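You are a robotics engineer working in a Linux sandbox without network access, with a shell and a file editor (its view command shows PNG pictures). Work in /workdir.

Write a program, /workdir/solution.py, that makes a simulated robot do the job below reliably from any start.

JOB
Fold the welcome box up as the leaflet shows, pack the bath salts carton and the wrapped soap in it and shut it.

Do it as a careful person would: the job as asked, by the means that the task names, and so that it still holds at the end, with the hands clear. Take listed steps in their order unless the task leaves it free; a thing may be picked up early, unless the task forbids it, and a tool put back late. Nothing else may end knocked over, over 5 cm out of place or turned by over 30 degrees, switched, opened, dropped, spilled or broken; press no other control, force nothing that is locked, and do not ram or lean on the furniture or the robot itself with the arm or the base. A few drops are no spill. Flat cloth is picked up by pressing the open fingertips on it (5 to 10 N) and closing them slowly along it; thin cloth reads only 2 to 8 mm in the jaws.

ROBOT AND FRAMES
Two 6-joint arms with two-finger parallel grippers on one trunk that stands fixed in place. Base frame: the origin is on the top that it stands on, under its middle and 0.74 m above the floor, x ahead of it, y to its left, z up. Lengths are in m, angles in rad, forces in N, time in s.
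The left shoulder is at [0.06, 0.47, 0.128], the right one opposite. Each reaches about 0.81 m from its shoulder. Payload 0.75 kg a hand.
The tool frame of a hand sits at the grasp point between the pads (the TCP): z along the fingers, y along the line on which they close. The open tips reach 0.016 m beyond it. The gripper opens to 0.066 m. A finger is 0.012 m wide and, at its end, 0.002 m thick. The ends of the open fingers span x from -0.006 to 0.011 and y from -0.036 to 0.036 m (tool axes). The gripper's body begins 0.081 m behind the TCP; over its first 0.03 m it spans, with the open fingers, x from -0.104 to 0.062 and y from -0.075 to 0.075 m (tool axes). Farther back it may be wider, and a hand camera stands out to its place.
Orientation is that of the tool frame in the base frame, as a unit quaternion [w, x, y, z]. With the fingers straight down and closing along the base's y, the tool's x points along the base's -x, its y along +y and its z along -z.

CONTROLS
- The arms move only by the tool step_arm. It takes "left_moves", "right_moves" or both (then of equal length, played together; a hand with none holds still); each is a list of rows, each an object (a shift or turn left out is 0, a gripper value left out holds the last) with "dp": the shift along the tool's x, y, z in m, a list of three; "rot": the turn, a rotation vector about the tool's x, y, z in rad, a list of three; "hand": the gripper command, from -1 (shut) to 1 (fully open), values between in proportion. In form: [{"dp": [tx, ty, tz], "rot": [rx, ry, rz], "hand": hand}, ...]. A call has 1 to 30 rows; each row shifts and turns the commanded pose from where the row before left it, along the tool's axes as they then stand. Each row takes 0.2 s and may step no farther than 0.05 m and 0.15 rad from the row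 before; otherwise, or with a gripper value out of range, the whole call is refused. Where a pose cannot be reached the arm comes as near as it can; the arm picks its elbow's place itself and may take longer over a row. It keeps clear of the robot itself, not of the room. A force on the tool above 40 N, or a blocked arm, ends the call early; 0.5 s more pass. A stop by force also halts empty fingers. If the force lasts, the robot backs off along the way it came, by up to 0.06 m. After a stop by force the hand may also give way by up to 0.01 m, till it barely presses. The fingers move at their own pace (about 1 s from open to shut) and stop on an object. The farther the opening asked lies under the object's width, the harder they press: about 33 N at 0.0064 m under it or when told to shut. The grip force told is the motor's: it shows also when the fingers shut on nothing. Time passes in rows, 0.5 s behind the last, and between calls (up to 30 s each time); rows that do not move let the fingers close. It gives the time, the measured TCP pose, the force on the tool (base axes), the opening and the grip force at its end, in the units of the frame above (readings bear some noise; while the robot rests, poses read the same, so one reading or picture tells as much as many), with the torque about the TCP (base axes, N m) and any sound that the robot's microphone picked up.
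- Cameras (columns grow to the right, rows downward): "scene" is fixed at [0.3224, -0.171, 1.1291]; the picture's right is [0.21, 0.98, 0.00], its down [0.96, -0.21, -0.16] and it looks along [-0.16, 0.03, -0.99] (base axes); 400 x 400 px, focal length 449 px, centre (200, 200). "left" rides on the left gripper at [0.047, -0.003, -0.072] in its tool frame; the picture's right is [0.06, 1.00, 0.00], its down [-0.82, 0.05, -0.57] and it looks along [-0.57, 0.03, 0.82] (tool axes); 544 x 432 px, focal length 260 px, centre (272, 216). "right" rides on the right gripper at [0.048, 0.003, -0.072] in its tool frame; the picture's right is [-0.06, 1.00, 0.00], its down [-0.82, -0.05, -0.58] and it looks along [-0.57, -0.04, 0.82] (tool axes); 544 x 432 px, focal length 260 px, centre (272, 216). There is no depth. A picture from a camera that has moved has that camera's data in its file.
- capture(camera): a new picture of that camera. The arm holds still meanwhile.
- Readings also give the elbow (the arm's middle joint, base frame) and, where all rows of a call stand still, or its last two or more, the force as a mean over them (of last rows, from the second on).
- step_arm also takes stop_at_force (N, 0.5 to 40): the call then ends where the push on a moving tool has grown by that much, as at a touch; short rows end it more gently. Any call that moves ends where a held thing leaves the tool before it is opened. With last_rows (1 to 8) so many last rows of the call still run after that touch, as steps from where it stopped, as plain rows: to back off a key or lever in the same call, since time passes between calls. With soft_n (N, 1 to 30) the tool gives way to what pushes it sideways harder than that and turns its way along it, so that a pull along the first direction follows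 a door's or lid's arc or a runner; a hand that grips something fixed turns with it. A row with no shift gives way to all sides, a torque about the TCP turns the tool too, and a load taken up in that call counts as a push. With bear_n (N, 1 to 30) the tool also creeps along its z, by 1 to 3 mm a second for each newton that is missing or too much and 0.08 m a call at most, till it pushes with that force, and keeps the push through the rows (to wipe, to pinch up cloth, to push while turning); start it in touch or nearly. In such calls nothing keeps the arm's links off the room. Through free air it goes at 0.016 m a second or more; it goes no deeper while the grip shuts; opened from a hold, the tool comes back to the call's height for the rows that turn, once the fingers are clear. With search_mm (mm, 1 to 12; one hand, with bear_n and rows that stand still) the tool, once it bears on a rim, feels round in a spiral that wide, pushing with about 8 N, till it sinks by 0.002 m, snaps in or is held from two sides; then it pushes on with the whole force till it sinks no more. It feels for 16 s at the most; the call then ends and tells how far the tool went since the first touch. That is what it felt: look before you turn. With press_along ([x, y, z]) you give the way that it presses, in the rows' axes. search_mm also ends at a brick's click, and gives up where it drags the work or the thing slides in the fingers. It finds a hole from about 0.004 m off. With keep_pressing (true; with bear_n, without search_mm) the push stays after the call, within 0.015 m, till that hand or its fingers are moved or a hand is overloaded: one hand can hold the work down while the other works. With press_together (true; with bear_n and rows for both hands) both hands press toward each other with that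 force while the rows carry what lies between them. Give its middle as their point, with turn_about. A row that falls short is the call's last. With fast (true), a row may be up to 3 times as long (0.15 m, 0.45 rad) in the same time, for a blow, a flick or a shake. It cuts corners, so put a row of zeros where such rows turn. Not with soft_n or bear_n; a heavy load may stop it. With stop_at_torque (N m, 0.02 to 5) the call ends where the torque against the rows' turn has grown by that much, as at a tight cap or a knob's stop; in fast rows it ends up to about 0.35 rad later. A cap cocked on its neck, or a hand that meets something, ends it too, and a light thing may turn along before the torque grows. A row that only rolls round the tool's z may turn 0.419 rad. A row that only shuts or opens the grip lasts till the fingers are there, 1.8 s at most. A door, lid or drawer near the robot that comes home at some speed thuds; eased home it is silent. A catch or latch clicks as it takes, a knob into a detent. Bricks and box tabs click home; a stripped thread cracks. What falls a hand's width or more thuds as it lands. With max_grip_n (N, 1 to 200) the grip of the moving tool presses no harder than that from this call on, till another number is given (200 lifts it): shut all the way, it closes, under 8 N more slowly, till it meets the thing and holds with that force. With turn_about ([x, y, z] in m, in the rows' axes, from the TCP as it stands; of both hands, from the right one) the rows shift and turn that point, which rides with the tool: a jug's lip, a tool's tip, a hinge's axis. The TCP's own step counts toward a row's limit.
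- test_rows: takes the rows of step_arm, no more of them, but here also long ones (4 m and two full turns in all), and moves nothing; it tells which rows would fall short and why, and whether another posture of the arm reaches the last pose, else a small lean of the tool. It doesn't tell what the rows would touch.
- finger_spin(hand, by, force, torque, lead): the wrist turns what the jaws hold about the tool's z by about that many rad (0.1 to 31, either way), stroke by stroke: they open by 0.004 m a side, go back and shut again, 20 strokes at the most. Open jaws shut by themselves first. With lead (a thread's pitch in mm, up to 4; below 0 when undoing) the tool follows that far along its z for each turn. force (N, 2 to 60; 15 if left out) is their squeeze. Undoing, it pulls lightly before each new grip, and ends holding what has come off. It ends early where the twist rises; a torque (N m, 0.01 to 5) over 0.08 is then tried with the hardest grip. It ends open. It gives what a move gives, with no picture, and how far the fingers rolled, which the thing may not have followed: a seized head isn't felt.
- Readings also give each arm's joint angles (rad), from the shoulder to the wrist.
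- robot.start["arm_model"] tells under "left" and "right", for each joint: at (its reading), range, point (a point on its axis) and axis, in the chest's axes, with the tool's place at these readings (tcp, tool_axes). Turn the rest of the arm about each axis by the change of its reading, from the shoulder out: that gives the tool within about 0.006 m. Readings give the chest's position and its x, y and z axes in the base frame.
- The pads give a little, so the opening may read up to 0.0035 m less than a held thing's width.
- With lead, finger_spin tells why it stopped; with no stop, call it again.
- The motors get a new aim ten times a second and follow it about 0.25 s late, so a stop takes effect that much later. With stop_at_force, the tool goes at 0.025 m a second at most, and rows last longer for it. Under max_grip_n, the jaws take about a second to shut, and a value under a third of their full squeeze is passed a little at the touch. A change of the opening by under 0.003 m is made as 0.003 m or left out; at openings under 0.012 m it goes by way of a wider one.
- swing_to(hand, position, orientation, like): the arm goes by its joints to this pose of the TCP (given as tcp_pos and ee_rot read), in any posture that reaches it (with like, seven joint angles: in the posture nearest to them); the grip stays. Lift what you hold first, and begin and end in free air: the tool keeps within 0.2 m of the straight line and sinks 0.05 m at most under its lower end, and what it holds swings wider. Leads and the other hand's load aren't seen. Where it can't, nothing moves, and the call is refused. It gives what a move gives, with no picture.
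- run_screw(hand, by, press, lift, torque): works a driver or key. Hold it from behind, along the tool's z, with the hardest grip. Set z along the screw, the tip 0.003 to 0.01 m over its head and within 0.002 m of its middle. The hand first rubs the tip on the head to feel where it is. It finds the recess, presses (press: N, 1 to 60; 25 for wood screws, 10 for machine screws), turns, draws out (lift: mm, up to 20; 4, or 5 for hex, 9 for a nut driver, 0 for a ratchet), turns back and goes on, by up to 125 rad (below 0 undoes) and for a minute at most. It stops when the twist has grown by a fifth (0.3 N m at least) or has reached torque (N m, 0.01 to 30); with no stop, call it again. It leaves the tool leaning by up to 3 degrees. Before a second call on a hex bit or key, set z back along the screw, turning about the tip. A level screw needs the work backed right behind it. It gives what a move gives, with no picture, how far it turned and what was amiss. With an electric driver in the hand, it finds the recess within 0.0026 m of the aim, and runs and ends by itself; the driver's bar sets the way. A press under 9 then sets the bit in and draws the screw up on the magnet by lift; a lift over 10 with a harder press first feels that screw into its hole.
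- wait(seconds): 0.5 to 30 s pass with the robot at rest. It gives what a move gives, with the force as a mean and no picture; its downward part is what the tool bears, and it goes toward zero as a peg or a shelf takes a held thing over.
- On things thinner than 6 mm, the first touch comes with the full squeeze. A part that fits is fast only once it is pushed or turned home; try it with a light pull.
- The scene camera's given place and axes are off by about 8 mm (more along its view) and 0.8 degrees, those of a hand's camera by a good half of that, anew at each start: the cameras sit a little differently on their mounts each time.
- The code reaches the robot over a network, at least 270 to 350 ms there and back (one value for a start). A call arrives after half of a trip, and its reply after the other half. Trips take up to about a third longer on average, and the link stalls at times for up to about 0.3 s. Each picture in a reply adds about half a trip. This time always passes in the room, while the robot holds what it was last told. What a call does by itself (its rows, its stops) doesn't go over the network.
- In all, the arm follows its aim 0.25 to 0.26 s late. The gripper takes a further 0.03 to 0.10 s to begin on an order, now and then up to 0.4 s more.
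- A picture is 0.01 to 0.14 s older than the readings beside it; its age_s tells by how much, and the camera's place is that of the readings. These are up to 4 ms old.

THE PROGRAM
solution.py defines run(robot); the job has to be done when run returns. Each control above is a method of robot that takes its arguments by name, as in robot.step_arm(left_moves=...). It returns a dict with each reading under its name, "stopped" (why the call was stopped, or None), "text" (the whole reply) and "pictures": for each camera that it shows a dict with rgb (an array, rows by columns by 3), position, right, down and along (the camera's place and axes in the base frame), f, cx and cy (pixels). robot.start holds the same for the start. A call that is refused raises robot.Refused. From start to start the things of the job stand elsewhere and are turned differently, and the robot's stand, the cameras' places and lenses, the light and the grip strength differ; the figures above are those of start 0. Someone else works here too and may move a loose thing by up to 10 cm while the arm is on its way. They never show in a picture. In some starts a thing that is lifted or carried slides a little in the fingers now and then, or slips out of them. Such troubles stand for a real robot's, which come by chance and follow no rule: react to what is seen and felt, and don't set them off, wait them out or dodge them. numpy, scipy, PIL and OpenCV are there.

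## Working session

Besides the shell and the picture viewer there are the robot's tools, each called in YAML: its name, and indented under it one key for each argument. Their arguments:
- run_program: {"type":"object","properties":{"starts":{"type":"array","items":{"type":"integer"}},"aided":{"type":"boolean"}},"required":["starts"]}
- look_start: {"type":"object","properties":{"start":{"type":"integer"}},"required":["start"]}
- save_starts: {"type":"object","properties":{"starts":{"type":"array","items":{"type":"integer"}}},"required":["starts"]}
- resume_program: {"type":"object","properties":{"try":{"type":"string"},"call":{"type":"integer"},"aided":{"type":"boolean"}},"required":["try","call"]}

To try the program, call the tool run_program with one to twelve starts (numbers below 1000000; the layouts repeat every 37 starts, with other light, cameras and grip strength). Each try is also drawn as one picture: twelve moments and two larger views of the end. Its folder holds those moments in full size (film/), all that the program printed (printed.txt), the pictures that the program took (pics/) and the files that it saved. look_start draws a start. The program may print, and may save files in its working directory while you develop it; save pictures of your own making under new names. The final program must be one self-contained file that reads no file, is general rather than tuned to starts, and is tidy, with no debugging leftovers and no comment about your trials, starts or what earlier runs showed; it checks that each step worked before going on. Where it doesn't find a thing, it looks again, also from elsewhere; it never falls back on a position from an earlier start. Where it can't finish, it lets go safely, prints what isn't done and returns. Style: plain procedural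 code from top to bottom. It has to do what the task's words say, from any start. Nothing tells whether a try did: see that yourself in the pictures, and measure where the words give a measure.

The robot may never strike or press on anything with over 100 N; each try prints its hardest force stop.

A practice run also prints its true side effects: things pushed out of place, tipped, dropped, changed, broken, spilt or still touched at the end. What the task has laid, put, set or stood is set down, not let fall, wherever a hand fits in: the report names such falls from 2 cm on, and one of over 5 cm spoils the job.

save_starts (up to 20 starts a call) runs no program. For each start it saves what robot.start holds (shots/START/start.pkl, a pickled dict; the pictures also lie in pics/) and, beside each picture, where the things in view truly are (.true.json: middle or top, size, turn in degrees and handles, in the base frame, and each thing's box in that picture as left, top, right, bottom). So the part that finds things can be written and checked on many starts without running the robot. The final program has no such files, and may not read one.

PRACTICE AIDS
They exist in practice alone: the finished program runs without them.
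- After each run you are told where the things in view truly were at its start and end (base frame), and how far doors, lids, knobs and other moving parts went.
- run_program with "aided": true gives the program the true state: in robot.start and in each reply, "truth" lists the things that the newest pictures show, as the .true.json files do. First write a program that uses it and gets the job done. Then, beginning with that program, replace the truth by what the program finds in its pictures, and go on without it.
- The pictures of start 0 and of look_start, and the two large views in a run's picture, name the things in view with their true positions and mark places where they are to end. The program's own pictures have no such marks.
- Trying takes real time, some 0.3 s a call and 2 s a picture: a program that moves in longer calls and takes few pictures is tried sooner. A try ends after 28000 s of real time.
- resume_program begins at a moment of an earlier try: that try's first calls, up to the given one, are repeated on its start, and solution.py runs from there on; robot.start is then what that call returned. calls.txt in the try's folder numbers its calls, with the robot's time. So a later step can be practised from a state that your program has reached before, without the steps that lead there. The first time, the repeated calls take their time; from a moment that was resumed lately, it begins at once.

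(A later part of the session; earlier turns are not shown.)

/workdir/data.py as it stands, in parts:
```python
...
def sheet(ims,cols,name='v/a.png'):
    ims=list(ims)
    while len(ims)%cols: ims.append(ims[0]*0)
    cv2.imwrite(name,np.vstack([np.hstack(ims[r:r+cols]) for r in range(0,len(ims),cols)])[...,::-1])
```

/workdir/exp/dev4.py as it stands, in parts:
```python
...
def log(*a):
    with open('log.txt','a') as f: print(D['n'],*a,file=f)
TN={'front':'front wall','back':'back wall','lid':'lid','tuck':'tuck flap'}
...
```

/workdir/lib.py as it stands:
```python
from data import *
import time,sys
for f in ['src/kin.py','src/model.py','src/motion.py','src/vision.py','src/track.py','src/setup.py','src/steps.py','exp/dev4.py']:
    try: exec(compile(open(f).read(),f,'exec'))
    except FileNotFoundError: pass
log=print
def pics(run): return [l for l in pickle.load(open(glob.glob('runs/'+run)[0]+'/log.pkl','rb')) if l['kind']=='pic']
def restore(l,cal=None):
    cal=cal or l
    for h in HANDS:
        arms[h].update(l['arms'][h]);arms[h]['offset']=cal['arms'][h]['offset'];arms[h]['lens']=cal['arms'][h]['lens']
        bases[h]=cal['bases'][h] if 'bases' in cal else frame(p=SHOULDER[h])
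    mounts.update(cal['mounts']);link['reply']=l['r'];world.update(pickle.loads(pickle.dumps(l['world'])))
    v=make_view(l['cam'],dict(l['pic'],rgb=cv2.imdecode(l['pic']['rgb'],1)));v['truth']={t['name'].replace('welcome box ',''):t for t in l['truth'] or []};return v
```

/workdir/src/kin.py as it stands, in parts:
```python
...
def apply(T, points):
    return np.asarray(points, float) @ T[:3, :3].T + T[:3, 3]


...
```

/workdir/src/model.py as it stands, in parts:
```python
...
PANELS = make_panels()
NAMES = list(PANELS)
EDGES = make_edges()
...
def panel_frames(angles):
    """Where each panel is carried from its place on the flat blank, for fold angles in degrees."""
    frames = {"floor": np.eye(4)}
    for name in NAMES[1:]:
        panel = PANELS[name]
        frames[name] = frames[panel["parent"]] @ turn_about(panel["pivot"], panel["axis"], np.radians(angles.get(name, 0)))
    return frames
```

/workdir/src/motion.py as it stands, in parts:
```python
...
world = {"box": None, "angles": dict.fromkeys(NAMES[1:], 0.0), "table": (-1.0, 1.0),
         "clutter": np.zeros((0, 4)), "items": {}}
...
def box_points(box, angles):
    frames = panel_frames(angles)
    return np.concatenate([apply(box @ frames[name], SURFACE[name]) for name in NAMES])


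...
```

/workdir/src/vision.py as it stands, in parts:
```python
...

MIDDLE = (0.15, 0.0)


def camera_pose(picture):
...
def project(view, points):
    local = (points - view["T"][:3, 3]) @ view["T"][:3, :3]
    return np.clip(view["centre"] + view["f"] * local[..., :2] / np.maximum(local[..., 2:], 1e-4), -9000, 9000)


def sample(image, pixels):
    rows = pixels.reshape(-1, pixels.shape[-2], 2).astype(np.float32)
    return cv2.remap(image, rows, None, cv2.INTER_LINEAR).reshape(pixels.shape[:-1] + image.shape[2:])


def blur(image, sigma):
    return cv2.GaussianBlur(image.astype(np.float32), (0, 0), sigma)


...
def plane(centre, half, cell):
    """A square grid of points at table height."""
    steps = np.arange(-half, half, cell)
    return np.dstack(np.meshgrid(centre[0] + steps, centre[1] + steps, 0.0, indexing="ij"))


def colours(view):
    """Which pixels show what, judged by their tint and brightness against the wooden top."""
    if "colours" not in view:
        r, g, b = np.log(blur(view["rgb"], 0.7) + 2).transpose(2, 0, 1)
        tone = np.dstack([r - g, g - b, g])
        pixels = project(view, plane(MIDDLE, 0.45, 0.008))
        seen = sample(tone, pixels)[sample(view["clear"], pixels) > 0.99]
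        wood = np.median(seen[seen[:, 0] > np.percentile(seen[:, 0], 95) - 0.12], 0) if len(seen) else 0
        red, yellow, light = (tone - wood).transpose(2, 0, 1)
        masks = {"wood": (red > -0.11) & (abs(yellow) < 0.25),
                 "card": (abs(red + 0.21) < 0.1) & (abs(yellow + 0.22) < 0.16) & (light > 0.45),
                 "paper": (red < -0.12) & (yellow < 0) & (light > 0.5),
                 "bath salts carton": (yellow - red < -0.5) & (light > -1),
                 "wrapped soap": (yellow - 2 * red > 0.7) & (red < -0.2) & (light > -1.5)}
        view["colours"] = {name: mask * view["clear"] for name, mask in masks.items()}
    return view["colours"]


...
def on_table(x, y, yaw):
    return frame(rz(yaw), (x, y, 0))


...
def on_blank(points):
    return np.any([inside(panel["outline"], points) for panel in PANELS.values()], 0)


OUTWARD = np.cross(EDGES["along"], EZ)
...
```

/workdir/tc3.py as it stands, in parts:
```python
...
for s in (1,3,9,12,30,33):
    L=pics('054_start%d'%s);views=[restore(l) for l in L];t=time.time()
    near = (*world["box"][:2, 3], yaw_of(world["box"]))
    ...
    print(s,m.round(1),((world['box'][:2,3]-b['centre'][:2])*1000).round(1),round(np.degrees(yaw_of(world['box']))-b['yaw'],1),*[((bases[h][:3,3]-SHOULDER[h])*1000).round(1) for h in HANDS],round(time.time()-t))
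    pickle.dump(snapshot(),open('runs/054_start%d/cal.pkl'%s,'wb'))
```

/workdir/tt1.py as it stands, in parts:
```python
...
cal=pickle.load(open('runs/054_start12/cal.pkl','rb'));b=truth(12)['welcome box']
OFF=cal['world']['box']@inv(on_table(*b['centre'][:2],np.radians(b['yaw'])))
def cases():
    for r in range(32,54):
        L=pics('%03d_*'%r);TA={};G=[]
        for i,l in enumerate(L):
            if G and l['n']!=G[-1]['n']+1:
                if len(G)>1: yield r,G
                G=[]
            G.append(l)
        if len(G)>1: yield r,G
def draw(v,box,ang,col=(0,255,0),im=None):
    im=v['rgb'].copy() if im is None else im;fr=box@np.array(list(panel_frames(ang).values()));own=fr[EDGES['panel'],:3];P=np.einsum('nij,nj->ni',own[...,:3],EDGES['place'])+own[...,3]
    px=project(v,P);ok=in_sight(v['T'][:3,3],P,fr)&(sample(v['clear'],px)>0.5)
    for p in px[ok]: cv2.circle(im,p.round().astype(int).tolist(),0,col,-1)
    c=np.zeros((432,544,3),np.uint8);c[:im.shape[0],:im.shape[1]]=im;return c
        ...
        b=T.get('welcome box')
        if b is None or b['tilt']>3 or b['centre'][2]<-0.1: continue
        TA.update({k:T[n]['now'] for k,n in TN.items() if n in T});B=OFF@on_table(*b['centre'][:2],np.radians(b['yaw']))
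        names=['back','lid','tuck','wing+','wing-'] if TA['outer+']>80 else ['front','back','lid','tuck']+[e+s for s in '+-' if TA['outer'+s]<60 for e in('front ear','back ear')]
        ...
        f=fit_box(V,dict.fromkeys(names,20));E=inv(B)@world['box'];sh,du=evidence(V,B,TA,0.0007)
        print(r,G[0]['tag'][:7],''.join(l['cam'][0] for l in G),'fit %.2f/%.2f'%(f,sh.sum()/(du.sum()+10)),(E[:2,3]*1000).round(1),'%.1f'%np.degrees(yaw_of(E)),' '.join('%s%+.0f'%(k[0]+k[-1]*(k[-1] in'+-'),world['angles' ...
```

```bash
cd /workdir && cat > tt2.py <<'E'
__name__='x';exec(open('tt1.py').read())
TA=dict.fromkeys(NAMES[1:],0.);ims=[]
for r,G in cases():
    V=[restore(l,cal) for l in G];T={}
    for v in V: T.update(v['truth'])
    TA.update({k:T[n]['now'] for k,n in TN.items() if n in T})
    if (r,G[0]['tag']) in ((47,'tray'),(43,'start')):
        b=T['welcome box'];B=OFF@on_table(*b['centre'][:2],np.radians(b['yaw']));world['box']=B
        print(r,b['centre'],b['yaw'],b['tilt'],{k:(TA[k],TN[k] in T) for k in TA})
        for v in V[1:]:
            v['rgb']=v['rgb'].copy();w=colours(v)['wood']>0;v['rgb'][...,2][w]=0
            ims.append(cv2.resize(draw(v,B,TA)[:380,90:470],None,fx=2,fy=2,interpolation=cv2.INTER_NEAREST))
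sheet(ims,2)
E
python3 tt2.py
```

```text
43 [0.271, 0.002, 0.001] 92.0 0 {'front': (89.5, True), 'back': (63.9, True), 'lid': (6.1, True), 'tuck': (0.0, True), 'front ear+': (83.1, True), 'back ear+': (83.3, True), 'wing+': (11.7, True), 'outer+': (-0.0, True), 'rim+': (0.5, False), 'inner+': (-0.0, True), 'front ear-': (82.9, True), 'back ear-': (87.0, True), 'wing-': (-0.4, True), 'outer-': (89.8, False), 'rim-': (55.2, False), 'inner-': (116.5, False)}
47 [0.276, 0.002, 0.001] 93.0 0 {'front': (89.0, False), 'back': (86.8, False), 'lid': (-15.5, False), 'tuck': (0.0, True), 'front ear+': (89.5, True), 'back ear+': (89.5, True), 'wing+': (11.7, True), 'outer+': (89.5, True), 'rim+': (94.7, True), 'inner+': (84.5, True), 'front ear-': (89.5, True), 'back ear-': (89.5, True), 'wing-': (-0.4, True), 'outer-': (89.6, True), 'rim-': (92.0, True), 'inner-': (88.5, True)}
```

View /workdir/v/a.png

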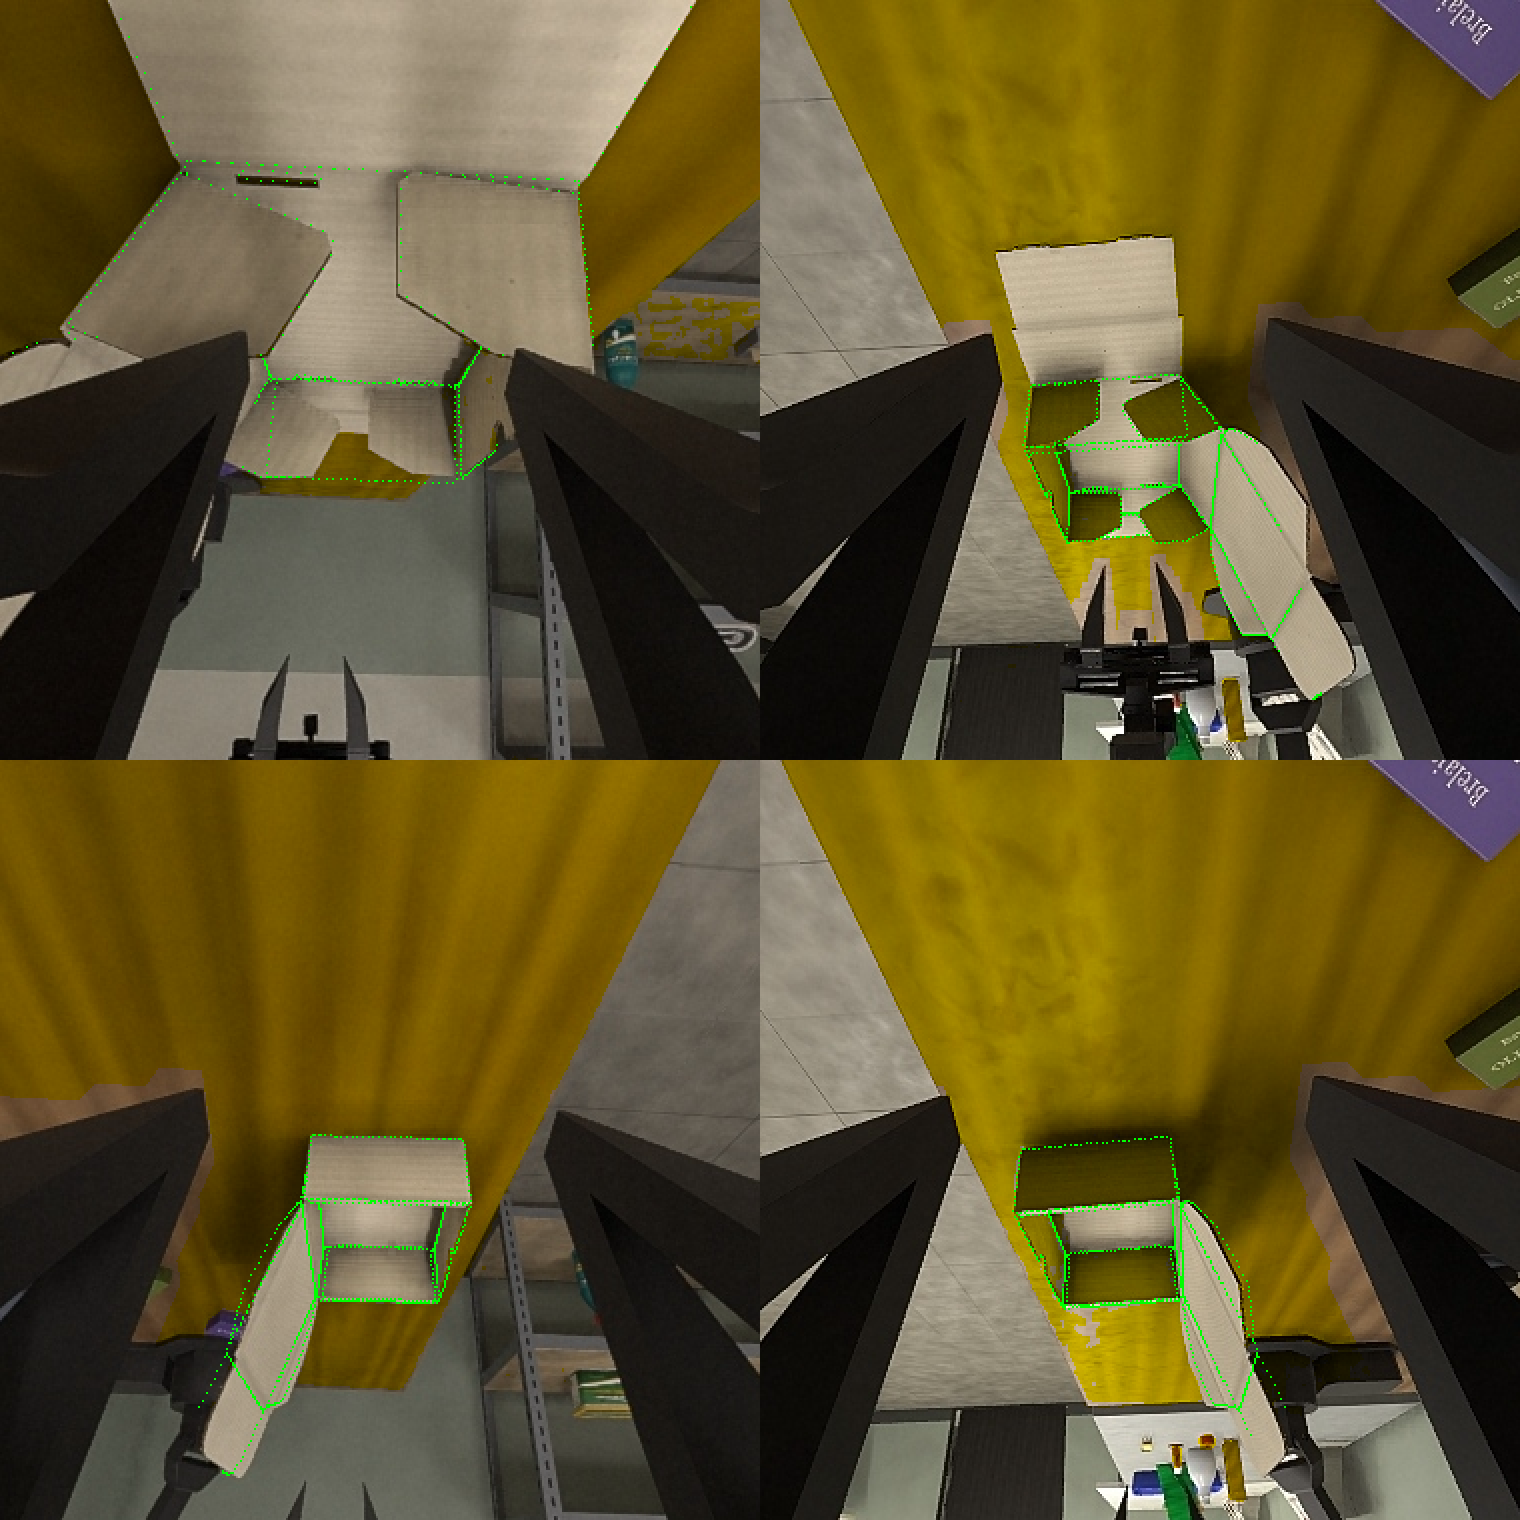

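```bash
cd /workdir && python3 - <<'E'
s=open('tt1.py').read()
s=s.replace("        for i,l in enumerate(L):\n","""        TT=[{t['name'].replace('welcome box ',''):t for t in l['truth']} for l in L]
        for i,l in enumerate(L):
            l['TA']={k:min([(abs(j-i-0.9),T[n]['now']) for j,T in enumerate(TT) if n in T] or [(0,90.*(r>46))])[1] for k,n in TN.items()}
""")
s=s.replace("TA.update({k:T[n]['now'] for k,n in TN.items() if n in T});","TA=dict(G[0]['TA'],**{k:T[n]['now'] for k,n in TN.items() if n in T});")
s=s.replace("if abs(world['angles'][k]-TA[k])>2.5","if TN[k] in T and abs(world['angles'][k]-TA[k])>2.5").replace("if b is None or","if b is None or G[0]['tag'][0] in 'mk' or")
open('tt1.py','w').write(s)
E
cat > tt3.py <<'E'
__name__='x';exec(open('tt1.py').read())
im=np.zeros((600,600,3),np.float32)
for r,G in cases():
    if G[0]['tag'] not in('start','tray','half','end') or r in(52,): continue
    V=[restore(l,cal) for l in G];T={}
    for v in V: T.update(v['truth'])
    b=T['welcome box'];B=OFF@on_table(*b['centre'][:2],np.radians(b['yaw']));fr=panel_frames(G[0]['TA'])
    for v in V:
        m=np.zeros(v['rgb'].shape[:2],np.uint8)
        if np.linalg.norm(v['T'][:3,3]-B[:3,3])<0.22: continue
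        for n in NAMES: cv2.fillPoly(m,[project(v,apply(B@fr[n],np.c_[PANELS[n]['outline'],np.zeros(len(PANELS[n]['outline']))])).astype(np.int32)],1)
        rr,g,bb=np.log(blur(v['rgb'],0.7)+2).transpose(2,0,1);tone=np.dstack([rr-g,g-bb,g])
        px=project(v,plane((0.2,0),0.16,0.002));ok=(sample(v['clear']*(1-cv2.dilate(m,np.ones((9,9)))),px)>0.99);W=sample(tone,px)[ok];w=np.median(W,0)
        C=tone[cv2.erode(m,np.ones((7,7)))*v['clear']>0]
        for ch,X in((0,W),(1,C)):
            p=(np.c_[X[:,0]-w[0],X[:,1]-w[1]]*600+300).clip(0,599).astype(int);np.add.at(im[...,ch],(p[:,1],p[:,0]),3000/max(len(X),3000))
im=(np.clip(np.sqrt(blur(im,1.5))*90,0,255)).astype(np.uint8);im[::60,:,2]=200;im[:,::60,2]=200;im[300]=255;im[:,300]=255;sheet([im],1)
E
python3 tt3.py
```

```text
numpy/_core/fromnumeric.py:3860: RuntimeWarning: Mean of empty slice.
  return _methods._mean(a, axis=axis, dtype=dtype,
numpy/_core/_methods.py:136: RuntimeWarning: invalid value encountered in divide
  ret = um.true_divide(
/workdir/tt3.py:16: RuntimeWarning: invalid value encountered in cast
  p=(np.c_[X[:,0]-w[0],X[:,1]-w[1]]*600+300).clip(0,599).astype(int);np.add.at(im[...,ch],(p[:,1],p[:,0]),3000/max(len(X),3000))
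Traceback (most recent call last):
  File "/workdir/tt3.py", line 16, in <module>
    p=(np.c_[X[:,0]-w[0],X[:,1]-w[1]]*600+300).clip(0,599).astype(int);np.add.at(im[...,ch],(p[:,1],p[:,0]),3000/max(len(X),3000))
                                                                       ~~~~~~~~~^^^^^^^^^^^^^^^^^^^^^^^^^^^^^^^^^^^^^^^^^^^^^^^^^^
IndexError: index -9223372036854775808 is out of bounds for axis 0 with size 600
```

View /workdir/v/a.png

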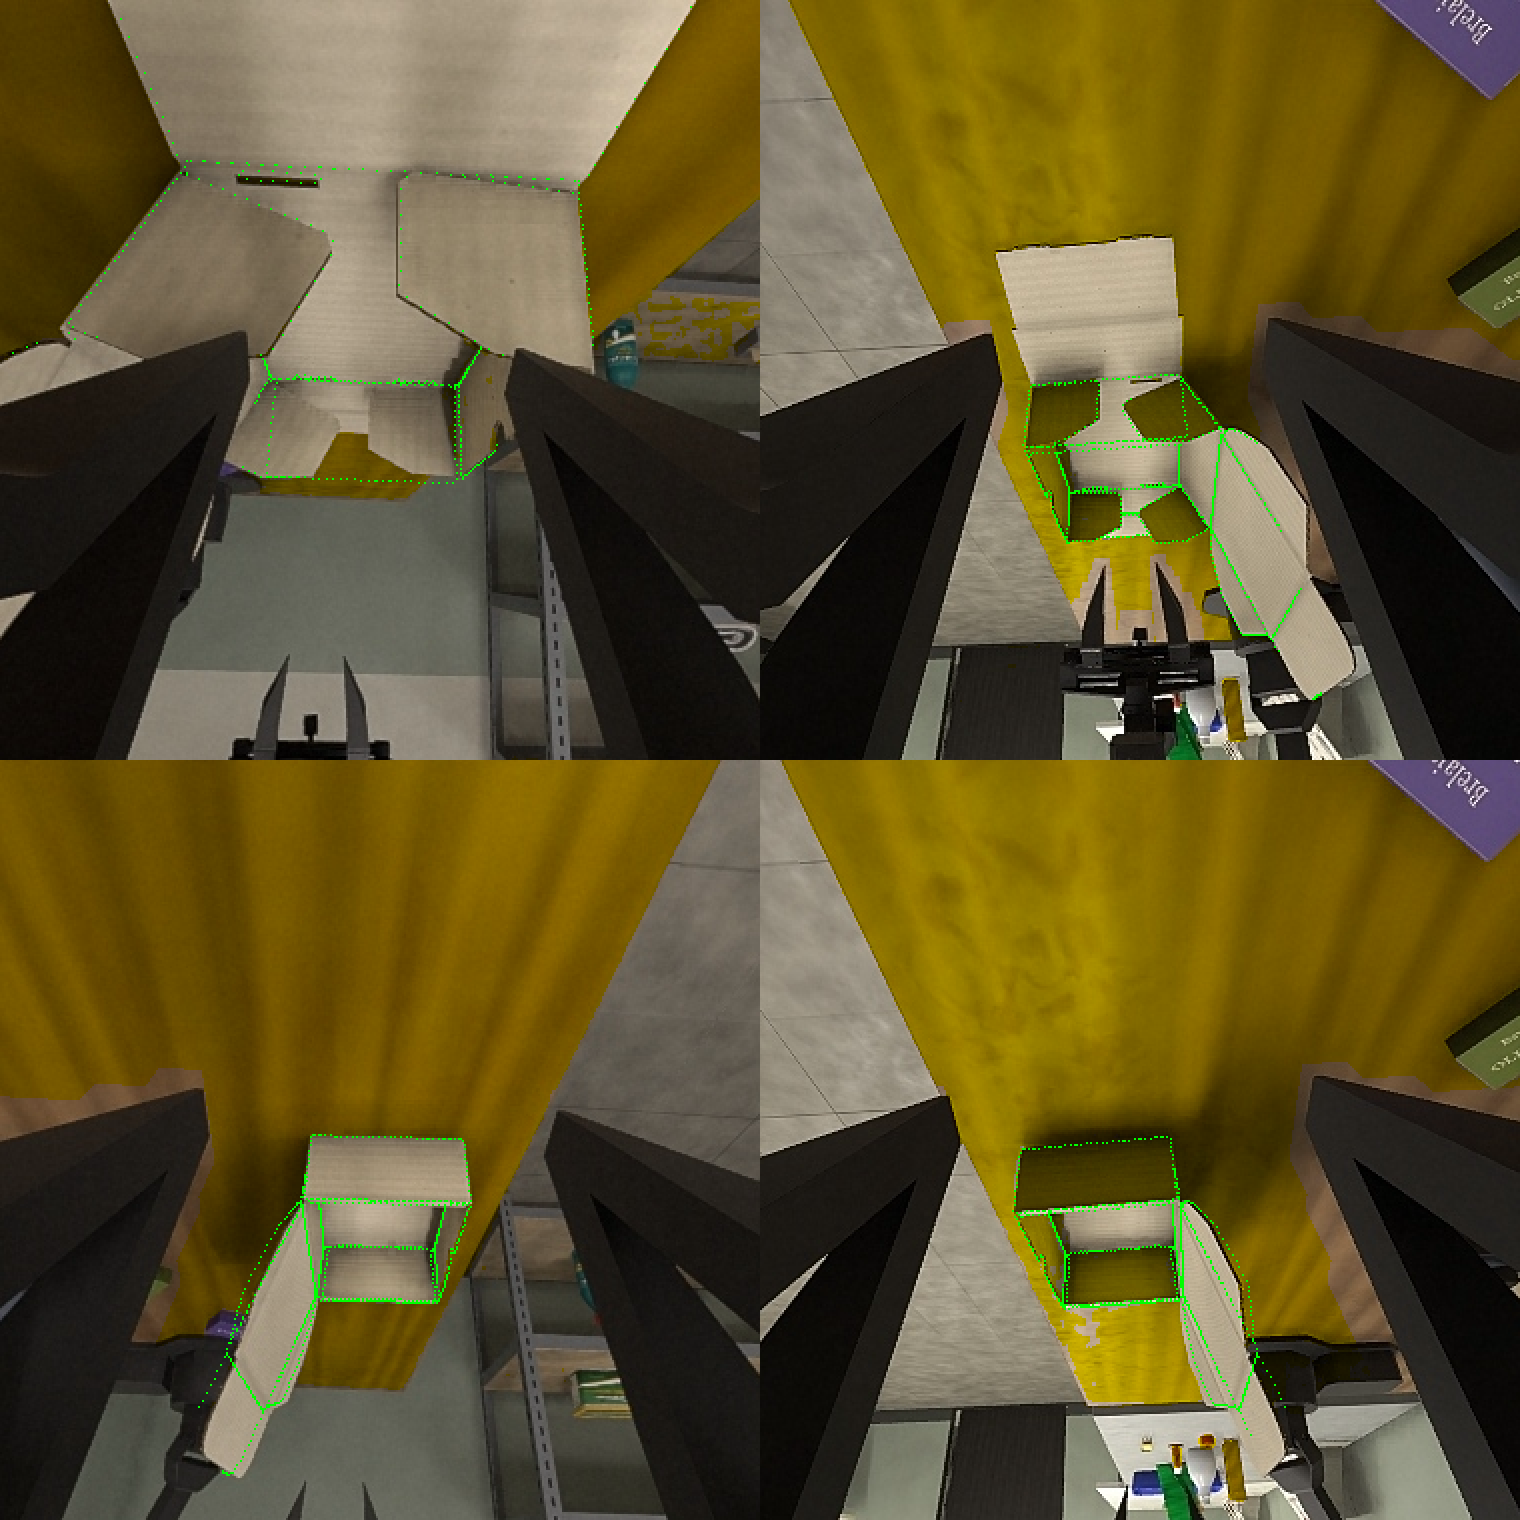

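```bash
cd /workdir && sed -i 's/;w=np.median(W,0)/\n        if len(W)<200: continue\n        w=np.median(W,0)/' tt3.py && rm v/a.png && python3 tt3.py
```

```text
(no output)
```

View /workdir/v/a.png

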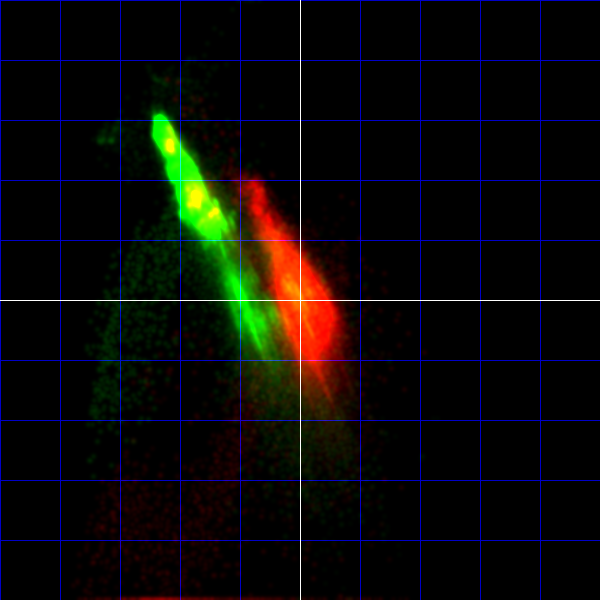

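```bash
cd /workdir && cat > ed.py <<'E'
def sub(path,a,b):
    s=open(path).read();assert s.count(a)>=1,(path,a);open(path,'w').write(s.replace(a,b,1))
def cut(path,a,b,new):
    s=open(path).read();i=s.index(a);j=s.index(b,i+1) if b else len(s);open(path,'w').write(s[:i]+new+s[j:])
E
python3 - <<'E'
from ed import *
v='src/vision.py'
sub(v,'''        pixels = project(view, plane(MIDDLE, 0.45, 0.008))
        seen = sample(tone, pixels)[sample(view["clear"], pixels) > 0.99]
        wood = np.median(seen[seen[:, 0] > np.percentile(seen[:, 0], 95) - 0.12], 0) if len(seen) else 0
        red, yellow, light = (tone - wood).transpose(2, 0, 1)
        masks = {"wood": (red > -0.11) & (abs(yellow) < 0.25),''','''        if view["camera"] not in wood_tones:
            pixels = project(view, plane(MIDDLE, 0.45, 0.008))
            seen = sample(tone, pixels)[sample(view["clear"], pixels) > 0.99]
            wood_tones[view["camera"]] = np.median(seen[seen[:, 0] > np.percentile(seen[:, 0], 95) - 0.12], 0)
        red, yellow, light = (tone - wood_tones[view["camera"]]).transpose(2, 0, 1)
        masks = {"wood": (red - 0.45 * yellow > -0.05) & (abs(yellow) < 0.25),''')
sub(v,'MIDDLE = (0.15, 0.0)\n','MIDDLE = (0.15, 0.0)\nwood_tones = {}\n')
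sub('tt1.py','def cases',"[colours(restore(l,cal)) for l in pics('054_start12')[:3]]\ndef cases")
E
cat > tt4.py <<'E'
exec(open('lib.py').read())
for s in (1,3,9,12,30,33):
    L=pics('054_start%d'%s);cal=pickle.load(open('runs/054_start%d/cal.pkl'%s,'rb'));wood_tones.clear()
    V=[restore(l,cal) for l in L];B=cal['world']['box'];out={c:[] for c in mounts}
    for v in V:
        colours(v);r,g,b=np.log(blur(v['rgb'],0.7)+2).transpose(2,0,1);t=np.dstack([r-g,g-b,g])-wood_tones[v['camera']];hue=(t[...,0]-0.45*t[...,1]).astype(np.float32);row=[]
        bo=(EDGES['place']+0.014*OUTWARD);
        for P in (box_points(B,{}),apply(B,bo[~on_blank(bo)])):
            px=project(v,P);x=sample(hue,px)[sample(v['clear'],px)>0.99];row+=[np.median(x),np.subtract(*np.percentile(x,[75,25]))/1.35]
        out[v['camera']].append(row)
    print(s,*['%s %s..%s'%(c[0],(np.min(o,0)*100).round().astype(int),(np.max(o,0)*100).round().astype(int)) for c,o in out.items()])
E
python3 tt4.py; python3 tt1.py
```

```text
1 l [-10   1   0   1]..[-10   1   0   2] r [-10   1   0   1]..[-10   1   1   2] s [-10   1   1   2]..[-10   1   1   2]
3 l [-10   1  -3   2]..[-10   1   0   8] r [-10   1  -6   2]..[-9  1  0  8] s [-9  1 -1  5]..[-9  1 -1  5]
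9 l [-10   1   0   2]..[-10   1   2   4] r [-10   1  -1   1]..[-10   1   0   4] s [-11   2   1   2]..[-11   2   1   2]
12 l [-10   1   0   1]..[-10   1   1   2] r [-10   1   0   1]..[-10   1   0   2] s [-10   1   1   2]..[-10   1   1   2]
30 l [-12   1  -3   2]..[-11   2  -1   4] r [-10   1  -2   2]..[-10   1   1   4] s [-10   1   1   2]..[-10   1   1   2]
33 l [-12   0  -3   2]..[-11   1   0   9] r [-10   1 -10   2]..[-10   1   0   9] s [-10   1   0   4]..[-10   1   0   4]
32 start slr fit 0.54/0.52 [-0.3  1.2] 0.2  1.4s
32 down lr fit 0.49/0.33 [-0.9  1.1] -0.3 f+3 b++7 b-+10 0.9s
32 station lr fit 0.56/0.42 [-0.1  1.4] -0.1 l-4 t-3 b+-7 0.9s
32 set lr fit 0.58/0.44 [-0.8  1. ] -0.1 b-+5 1.0s
32 set lr fit 0.42/0.34 [-2.   0.7] -0.2 f+-8 f-+5 b--9 0.9s
32 set lr fit 0.53/0.34 [0.6 1.7] 0.4 b--4 0.9s
32 half lr fit 0.57/0.50 [-0.8  1.2] -0.1 l+3 t+7 f+-4 b++13 b--3 1.0s
32 set lr fit 0.34/0.31 [3.4 0.2] -0.4 f-3 b-5 f+-9 b++4 f--9 1.1s
32 set lr fit 0.47/0.28 [0.2 1.5] -0.4 f++3 0.9s
32 ears lr fit 0.60/0.56 [-0.4  0.6] -0.3 t-9 f+-5 b++4 f--16 b-+3 0.9s
33 start slr fit 0.54/0.48 [-0.9  0.4] -0.4 l-4 1.3s
34 start slr fit 0.55/0.48 [-0.7  1.5] -0.1 b+3 l-5 b+-3 1.2s
35 start slr fit 0.44/0.10 [-0.3  0.8] -0.2 f++12 b++15 f-+7 1.2s
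35 abort lrs fit 0.48/0.09 [-0.3  0.5] -0.2 f++8 f-+7 1.4s
36 start slr fit 0.58/0.39 [-0.5  0.4] -0.2 b-+11 1.3s
36 back up sl fit 0.55/0.41 [-0.2  0. ] -0.0  0.8s
37 start slr fit 0.56/0.43 [-0.4  0.2] 0.0  1.2s
37 side do lr fit 0.55/0.34 [0.9 0.7] -0.0 b++3 0.9s
38 start slr fit 0.55/0.48 [-0.7  1.1] -0.2 b+3 l-4 1.4s
38 ears lr fit 0.57/0.50 [-0.5  1. ] -0.3  1.0s
38 side do lr fit 0.59/0.53 [-0.2  1.3] 0.4  0.9s
39 start slr fit 0.54/0.47 [-0.7  0.6] 0.0 f-+6 1.3s
39 ears lr fit 0.60/0.57 [0.3 1. ] -0.2  1.0s
39 abort lrs fit 0.36/0.18 [ 5.4 -0. ] -0.4 f-17 l-6 f+-5 b++15 1.3s
40 start slr fit 0.56/0.50 [-0.1  1.2] -0.2 f--3 1.3s
40 side do lr fit 0.61/0.55 [-0.1  0.7] 0.1 b-+3 1.1s
40 tray lr fit 0.54/0.51 [0.6 0.9] 0.3 f-+4 0.8s
41 start slr fit 0.50/0.46 [-0.5  1.6] -0.2  1.2s
41 side do lr fit 0.50/0.49 [-0.6  2.8] 1.1 f-3 b+9 l-6 b++9 f-+3 b--6 0.9s
41 tray lr fit 0.55/0.50 [-0.3  0.4] 0.6 b-+3 0.9s
42 start slr fit 0.49/0.45 [-0.1  1.5] -0.1 f--3 1.3s
42 abort lrs fit 0.44/0.33 [1.  1.3] -0.0  1.4s
43 start slr fit 0.50/0.45 [0.1 1.3] -0.2  1.4s
43 side do lr fit 0.58/0.58 [-0.6  0.1] -0.0 f-+5 b-+7 0.9s
43 tray lr fit 0.53/0.52 [0.4 0.6] 0.1 f--5 1.0s
44 start slr fit 0.49/0.44 [0.1 1.5] -0.2 f--3 1.3s
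44 side do lr fit 0.58/0.45 [-0.4  0.1] -0.3  1.1s
44 tray lr fit 0.54/0.24 [-0.3  1.1] -0.6 f+-3 1.1s
45 start slr fit 0.51/0.35 [ 0.5 -0.8] 0.3 b++5 1.1s
46 start slr fit 0.54/0.42 [ 0.8 -1.4] 0.2 f++7 b++5 1.1s
46 free lr fit 0.54/0.44 [0.8 0. ] -0.3 b++6 0.8s
47 start slr fit 0.43/0.41 [-0.2  0.6] -0.4  1.0s
47 side do lr fit 0.57/0.45 [-0.8  0.4] -0.5 w-+6 0.7s
47 tray slr fit 0.50/0.48 [-1.5  2.3] -1.4 t-3 w+-4 1.2s
48 start slr fit 0.37/0.28 [-0.7  0.9] -0.2 w++6 w-+16 1.0s
49 start slr fit 0.51/0.52 [-0.5  1.6] -0.6 w+-3 1.0s
49 abort lrs fit 0.51/0.49 [-0.1  1.2] -0.5  1.0s
50 start slr fit 0.52/0.51 [-0.5  1.5] -0.4  1.0s
50 creased slr fit 0.51/0.48 [-0.9 -0.6] 0.1  1.0s
51 start slr fit 0.53/0.50 [-0.5 -0.2] 0.0  1.0s
51 abort lrs fit 0.45/0.45 [-0.4  1.3] -0.0 w+-3 1.0s
52 start slr fit 0.41/0.44 [0.1 2.6] -0.4 t-7 1.0s
52 abort lrs fit 0.45/0.32 [-1.1 -5.6] 2.3 l-4 t-7 w+-4 w--12 1.0s
53 start slr fit 0.49/0.49 [-0.3 -0.4] 0.1 b-5 l+8 t-4 w+-6 1.0s
53 creased lr fit 0.37/0.49 [-0.6 -5.3] 0.2 b-4 t+4 0.8s
53 end lrs fit 0.60/0.48 [-0.3  2. ] 0.6 w++14 w-+11 1.0s
```

```bash
cd /workdir; cat exp/f4.py | cut -c1-260; for f in 9 10 11 12 13; do echo "# f$f"; cat exp/f$f.py | cut -c1-260; done; grep -hE "plan|hold|push|slid" runs/031*/log.txt runs/032*/log.txt runs/038*/log.txt runs/039*/log.txt runs/044*/log.txt runs/050*/log.txt | cut -c1-150; ls runs/049*
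```

```text
def main():
    for h in HANDS: rest(h)
    h='left';s=1;g=other(h)
    for k in range(3):
        p=apply(world['box'],[s*0.045,-0.1128,0])
        if p[0]>0.405: break
        slide(h,[0.04,0.04],[0.37+0.06-p[0],0.14-p[1],0]);see('slid',[h])
    B=world['box'];St=[(B,folded(front=t)) for t in sweep(20,115)]
    G=pinch(h,'front',[(abs(al)*0.003,s*0.045,-0.093,90+s*al) for al in range(-20,70,10)],St,0.066)
    F=frame(rz(np.radians(75)),[0.3,0.1,0])
    lead(h,'front',G,St+[(B,folded(front=t)) for t in sweep(110,60)]+[(F,folded(front=60))]);let_go(h,0.03,0.04);see('rel',[h])
    B=world['box'];c0=world['angles']['front'];St=[(tipped(B,f),folded(back=f,front=np.interp(f,[0,105],[c0,120])-f)) for f in sweep(0,105)]
    G=pinch(h,'front',[(abs(al)*0.003,s*0.045,-0.093,90+s*al) for al in range(-20,55,10)],St,0.03,0.035)
    hold_down(g,[(0.04,0.098),(0.065,0.098)],(20,45,70,90),St[::3],np.concatenate([apply(held('front',G,t),block_corners(BODY)) for t in St[::3]]))
    lead(h,'front',G,St);rep(h);see('tipped',['scene',h],False);lead(h,'front',G,St[:7:-1]);lift_off(g);rest(g)
    lead(h,'front',G,[(b,dict(a,back=45)) for b,a in St[7::-1]]);see('down',HANDS,False)
    Z=frame(rz(np.radians(90)),[0.3,0,0]);lead(h,'front',G,[(Z,folded())]);let_go(h);rest(h);see('station')
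    hold_down(g,[(0.165,-0.02)],(0,-25),[(world['box'],folded(back=a)) for a in (45,90,120,143)])
    push_fold(h,'front',(s*0.035,-0.102),world['angles']['front'],146,[((45,-70),(30,-30)),((45,-50),(30,-10))],lead=20)
    push_fold(h,'tuck',(s*0.045,0.235),world['angles']['back'],143,[((85,a),(75,a)) for a in (10,0,20)],'back',8)
    push_fold(h,'front ear+',(s*0.123,-0.078),0,150,[((30,a),(33,b)) for a in (-30,0) for b in (0,-15)],lead=25)
    push_fold(h,'back ear+',(s*0.123,0.076),0,152,[((45,a),(45,b)) for a in (15,0,-15) for b in (-20,-40,-55)],lead=25)
    rest(h);lift_off(g);rest(g);see('half')
    h,g,s=g,h,-s
    hold_down(g,[(0.125,0.0)],(0,-25),[(world['box'],folded())])
    push_fold(h,'front ear-',(s*0.123,-0.078),0,150,[((30,a),(33,b)) for a in (-30,0) for b in (0,-15)],lead=25)
    push_fold(h,'back ear-',(s*0.123,0.076),0,152,[((45,a),(45,b)) for a in (15,0,-15) for b in (-20,-40,-55)],lead=25)
    rest(h);lift_off(g);rest(g);see('ears')
# f9
ITEMS={}
def main():
    g='right';h=other(g);s=-1;B=world['box']
    move(g,[drawn_back(aim(g),0.07)]);let_go(h,0.04,0.07);see('free');rest(h)
    set_gap(g,0.0);T=B@side_pose(s,83.3,59,0,0,y=0);press_on(g,T,6)
    for F in (6,10,14,18,22):
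        rep(g,'F%d'%F);see('press',[g],False);move(g,[aim(g)],push=arms[g]['push']-4*EZ)
    lift_off(g);set_gap(g,0.066);see('after',[g])
    T=B@tool_pose([-0.03,0,0.07],[-0.3,0.1,-1],-EX);travel(h,REST[h])
    for sg in (1,-1):
        T=B@tool_pose([-0.045,0,0.075],[0,0.1,-1],sg*EX);q=inverse(g,T);log(q)
        try: travel(g,q);see('look',[g])
        except Trouble as e: log(e)
# f10
def main():
    second_wall('left')
    for a in HANDS: travel(a,REST[a],FULL_GAP)
    see('tray',['scene','left','right'])
# f11
def main():
    world['angles'].update({'front':89,'back':87,'lid':-16,'wing+':12})
    for n,x in (('wrapped soap',0.034),('bath salts carton',-0.034)):
        for k in range(3):
            world['items']={n:true_item(n) for n in ITEMS}
            try: pack(n,x);break
            except Trouble as e:
                log(e)
                for h in HANDS: arms[h]['loaded']=False;travel(h,REST[h],FULL_GAP)
                see('again',['scene'])
    log('PACKED')
    hold_wall('right');wing('left');let_go('right',0.04,0.07);rest('right')
    hold_wall('left');wing('right');log('WINGS');tuck('right');let_go('left',0.04,0.07)
    see('creased',['scene','left','right'])
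# f12
def main():
    g='right';h='left';s=-1
    for k in '+-':
        for n in ('front ear','back ear','outer','rim','inner'): world['angles'][n+k]=90
    rest(g);hold_wall(h);squeeze_wing(g);let_go(h,0.04,0.07);rest(h);hold_wall(g);squeeze_wing(h);let_go(g,0.04,0.07);rest(g)
    see('creased');hold_rim(h);log('HELD');close_lid(g)
    dwell(2);lift_off(g);see('off',[g]);lift_off(h);set_gap(h,0.066);see('end',['left','right','scene'])
# f13
20 slid l tip [ 59.1 -57.5   4.8] err [-6.1 18.   0.7] 2.4deg F [ 2.  7. 16.] gap 1.6 0.2
23  see 3 slid  [0.304, 0.063, 0.001] 97.0 0
23 plan left front 0.48 (0.045, -0.093, 140, -1) [-0.275  0.857  1.474  1.917 -1.609 -2.072]
34 plan left front 0.88 (0.045, -0.093, 100, -1) [-0.626  0.964  0.653 -0.414  1.994  1.055]
    hold_down(g,[(0.04,0.098),(0.065,0.098)],(20,45,70,90),St[::3],np.concatenate([apply(held('front',G,t),block_corners(BODY)) for t in St[::3]]))
  File "solution.py", line 602, in hold_down
    if q is None: raise Trouble('no hold')
<run_path>.Trouble: no hold
5 plan left front 0.63 (0.045, -0.093, 120, -1) [-0.353  1.07   0.939 -1.041  1.899  0.792]
15 hold right 0.93 ((0.06, 0.125), 45, 30, 75)
49 hold right 0.99 ((0.165, -0.02), 0, 20, 0)
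58 push left front 0.94 ((45, -50), (30, -10))
66 push left front ear+ 0.99 ((30, -30), (33, 0))
73 push left back ear+ 0.86 ((45, 0), (45, -40))
88 hold left 0.99 ((0.125, 0.0), 0, 20, 0)
98 push right front ear- 0.98 ((30, -30), (33, 0))
105 push right back ear- 0.86 ((45, 0), (45, -40))
5 hold right 0.99 ((0.165, -0.02), 0, 20, 0)
15 push left front 0.95 ((45, -50), (30, -10))
34 push left front ear+ 0.99 ((30, -30), (33, 0))
43 push left back ear+ 0.65 ((45, -15), (45, -20))
55 hold left 1.0 ((0.125, 0.0), -25, 40, 0)
66 push right front ear- 0.98 ((30, -30), (33, 0))
74 push right back ear- 0.87 ((45, 0), (45, -40))
89 plan left front 0.83 (0.04, -0.096, 110, -1) [-0.862  0.325  1.621 -0.431  1.029  0.651]
108 plan left back ear+ 0.86 (0.115, 0.085, -125, -1) [-1.181  0.216  1.709 -0.136  1.159 -1.462]
6 plan left front ear+ 0.98 (0.12, -0.083, 90, -1) [-0.925  0.334  1.571 -0.     1.237  0.788]
20 push left back ear+ 0.88 ((45, 0), (45, -20))
35 hold left 0.99 ((0.125, 0.0), 0, 40, 0)
45 plan right front ear- 0.98 (-0.12, -0.083, 90, 1) [ 0.917  0.359  1.532  0.001  1.252 -0.832]
57 push right back ear- 0.88 ((45, 0), (45, -20))
76 plan left back ear+ 0.9 (0.115, 0.085, -125, -1) [-1.047  0.265  1.644 -0.175  1.249 -1.127]
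5 plan left back ear+ 0.95 (0.115, 0.085, -130, -1) [-0.998  0.299  1.61  -0.253  1.299 -1.056]
15 plan right tuck 0.4 (-0.04, 0.255, -50, -1) [ 0.918 -0.091  1.76   0.585  1.029 -0.841]
41 holder 0.9605516926477603 [0.789 0.773 0.904 0.364 1.845 0.785]
48 plan left wing+ 0.82 (0.11, 0.192, -110, -1) [-1.258 -0.213  1.965  0.114  1.006 -2.653]
66 holder 0.5708214962117835 [-0.784  0.734  0.974 -0.384  1.792 -0.835]
71 plan right wing- 0.82 (-0.11, 0.192, -70, 1) [ 1.174 -0.236  1.99  -0.031  0.989  2.694]
84 plan right tuck 0.1 (-0.015, 0.257, -40, 1) [ 1.263 -0.314  2.152  0.058  0.366  2.566]
calls.txt
film
film.png
log.pkl
log.txt
pics
printed.txt
solution.pycat: exp/f13.py: No such file or directory
```

```bash
cd /workdir && sed -n '/^def main/,$p' runs/038*/solution.py 2>/dev/null | cut -c1-250; head -42 runs/038*/log.txt | cut -c1-170; sed -n 1,22p runs/032*/log.txt | cut -c1-170
```

```text
def main():
    h='left';s=1;g=other(h);world['angles'].update(front=58,back=62)
    hold_down(g,[(0.165,-0.02)],(0,-25),[(world['box'],folded())])
    push_fold(h,'front',(s*0.035,-0.102),world['angles']['front'],144,[((45,-70),(30,-30)),((45,-50),(30,-10))],lead=20,force=9)
    push_fold(h,'front ear+',(s*0.123,-0.078),0,150,[((30,a),(33,b)) for a in (-30,0) for b in (0,-15)],lead=25)
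    push_fold(h,'back ear+',(s*0.123,0.076),0,148,[((45,a),(45,b)) for a in (15,0,-15) for b in (-20,-40,-55)],lead=25)
    lift_off(g);rest(g)
    h,g,s=g,h,-s
    hold_down(g,[(0.125,0.0)],(0,-25),[(world['box'],folded())])
    push_fold(h,'front ear-',(s*0.123,-0.078),0,150,[((30,a),(33,b)) for a in (-30,0) for b in (0,-15)],lead=25)
    push_fold(h,'back ear-',(s*0.123,0.076),0,148,[((45,a),(45,b)) for a in (15,0,-15) for b in (-20,-40,-55)],lead=25)
    rest(h);lift_off(g);set_gap(g,0.05);see('ears')
    side_wall(h)
5  see 2 start front=58 back=62 lid=5 [0.265, 0.001, 0.001] 91.0 0
5 hold right 0.99 ((0.165, -0.02), 0, 20, 0)
15 push left front 0.95 ((45, -50), (30, -10))
19   a 146 -0.1
20   a 148 0.8
21   a 150 2.2
22   a 152 2.8
23   a 154 5.9
24   a 156 6.0
25   a 158 7.2
26   a 160 8.0
27   a 162 6.8
28   a 164 8.6
31  see 4 max front=151 back=62 fear+=-24 fear-=-24 [0.265, 0.002, 0.001] 91.0 0
34  see 5 set front=90 back=62 fear+=-9 fear-=-9 [0.264, 0.002, 0.001] 91.0 0
34 push left front ear+ 0.99 ((30, -30), (33, 0))
40  see 7 max front=102 back=62 fear+=17 outer+=-2 rim+=1 inner+=1 fear-=-9 [0.242, -0.004, 0.002] 99.0 1
43  see 8 set front=90 fear+=16 rim+=1 inner+=1 fear-=-9 [0.24, -0.004, 0.001] 100.0 0
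43 push left back ear+ 0.65 ((45, -15), (45, -20))
49  see 10 max back=62 lid=4 fear+=16 bear+=141 fear-=-9 [0.246, -0.014, 0.001] 101.0 0
52  see 11 set front=90 fear+=16 bear+=82 fear-=-9 [0.246, -0.014, 0.001] 101.0 0
55 hold left 1.0 ((0.125, 0.0), -25, 40, 0)
66 push right front ear- 0.98 ((30, -30), (33, 0))
71  see 13 max front=76 back=61 fear+=16 bear+=82 fear-=147 [0.242, -0.012, 0.001] 100.0 0
74  see 14 set front=76 fear+=16 bear+=82 fear-=86 [0.242, -0.012, 0.001] 100.0 0
74 push right back ear- 0.87 ((45, 0), (45, -40))
80  see 16 max back=65 lid=5 fear+=16 bear+=82 fear-=86 bear-=155 [0.246, -0.01, 0.001] 102.0 0
83  see 17 set front=76 fear+=16 bear+=82 fear-=86 bear-=90 [0.246, -0.01, 0.001] 102.0 0
89  see 19 ears front=76 back=62 lid=5 fear+=16 bear+=82 fear-=86 bear-=90 [0.246, -0.009, 0.001] 102.0 0
89 plan left front 0.83 (0.04, -0.096, 110, -1) [-0.862  0.325  1.621 -0.431  1.029  0.651]
95 pinch l tip [ 40.3 -65.5  38.1] err [ 0.3 -0.1 -1.6] 0.2deg F [0. 0. 5.] gap 1.4 29.4
96 rolled l tip [ 37.  -55.4  43.5] err [-3.   0.6  2.7] 0.3deg F [-5. -2.  0.] gap 1.4 29.8
96 side 0.9861909712623665 [ 0.292  0.086  2.307  1.015  0.979 -0.614]
101  see 20 rolled front=90 back=62 fear+=16 bear+=82 outer+=2 rim+=6 inner+=2 fear-=86 bear-=90 [0.247, -0.005, 0.023] 103.0 10
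105  see 21 under front=90 back=62 fear+=16 bear+=82 rim+=1 inner+=1 fear-=86 bear-=90 outer-=22 rim-=10 inner-=9 [0.25, -0.008, 0.003] 102.0 1
108 plan left back ear+ 0.86 (0.115, 0.085, -125, -1) [-1.181  0.216  1.709 -0.136  1.159 -1.462]
114 pinch l tip [88.5 42.4 40.7] err [ 0.7  0.3 -0.5] 0.4deg F [-1. -1.  0.] gap 0.0 21.5
116  see 22 held front=90 back=61 lid=5 fear+=16 bear+=82 fear-=86 bear-=90 outer-=17 rim-=1 inner-=1 [0.234, 0.045, 0.001] 105.0 0
123 11 r tip [-71.   -7.1  69.8] err [ 0.3  0.9 -0.3] 0.1deg F [-3.  2. -1.] gap 54.5 0.1
124  see 23 k11 front=90 back=61 lid=5 fear+=16 bear+=82 fear-=86 bear-=90 outer-=17 rim-=1 inner-=1 [0.234, 0.045, 0.001] 105.0 0
125 12 r tip [-68.8  -7.6  58. ] err [-0.3  0.4  0. ] 0.2deg F [-2.  3. -1.] gap 54.5 0.1
126  see 24 k12 front=90 back=61 lid=5 fear+=16 bear+=82 fear-=86 bear-=90 outer-=17 rim-=1 inner-=1 [0.234, 0.045, 0.001] 105.0 0
5  see 2 start  [0.304, 0.063, 0.001] 97.0 0
5 plan left front 0.63 (0.045, -0.093, 120, -1) [-0.353  1.07   0.939 -1.041  1.899  0.792]
12 pinch l tip [ 44.1 -90.   14.1] err [-0.9  0.8  0.7] 0.2deg F [-2. -3.  0.] gap 1.6 30.2
15  see 3 at F front=89 [0.348, 0.001, 0.001] 91.0 0
15 hold right 0.93 ((0.06, 0.125), 45, 30, 75)
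26  l tip [ 49.6 -89.6  22.6] err [ 4.6 -7.4 -4.4] 1.0deg F [-3. -3. -3.] gap 1.6 30.1
27  see 4 45 front=60 back=14 lid=19 [0.334, 0.004, 0.049] 92.0 32
28  l tip [ 47.5 -97.  -12.5] err [ 2.5 -4.6 -6.9] 1.4deg F [-2. -4. -3.] gap 1.6 29.9
31  see 7 100 front=-2 back=95 [0.285, 0.003, 0.057] 92.0 95
36  see 8 free front=-3 back=95 lid=3 [0.28, 0.001, 0.057] 91.0 95
37  l tip [ 43.1 -95.1 -11.5] err [-1.9 -4.4  0.3] 0.7deg F [-0. -3. -3.] gap 1.6 30.0
40  see 11 140 front=-22 back=140 lid=3 outer+=-1 outer-=-1 [0.251, -0.001, 0.038] 91.0 144
41  l tip [ 44.3 -56.2  41.3] err [-0.7 -0.2  3.5] 0.5deg F [1. 0. 6.] gap 1.6 30.1
43  see 13 down front=90 back=63 lid=5 [0.347, 0.0, 0.002] 91.0 2
49  see 15 station lid=5 [0.265, 0.001, 0.001] 91.0 0
49 hold right 0.99 ((0.165, -0.02), 0, 20, 0)
58 push left front 0.94 ((45, -50), (30, -10))
63  see 17 max front=136 back=62 lid=5 [0.265, 0.002, 0.001] 91.0 0
66  see 19 set front=73 back=62 [0.265, 0.002, 0.001] 91.0 0
66 push left front ear+ 0.99 ((30, -30), (33, 0))
70  see 21 max front=64 back=62 fear+=149 [0.265, 0.002, 0.001] 91.0 0
73  see 23 set front=64 fear+=80 [0.265, 0.002, 0.001] 91.0 0
```

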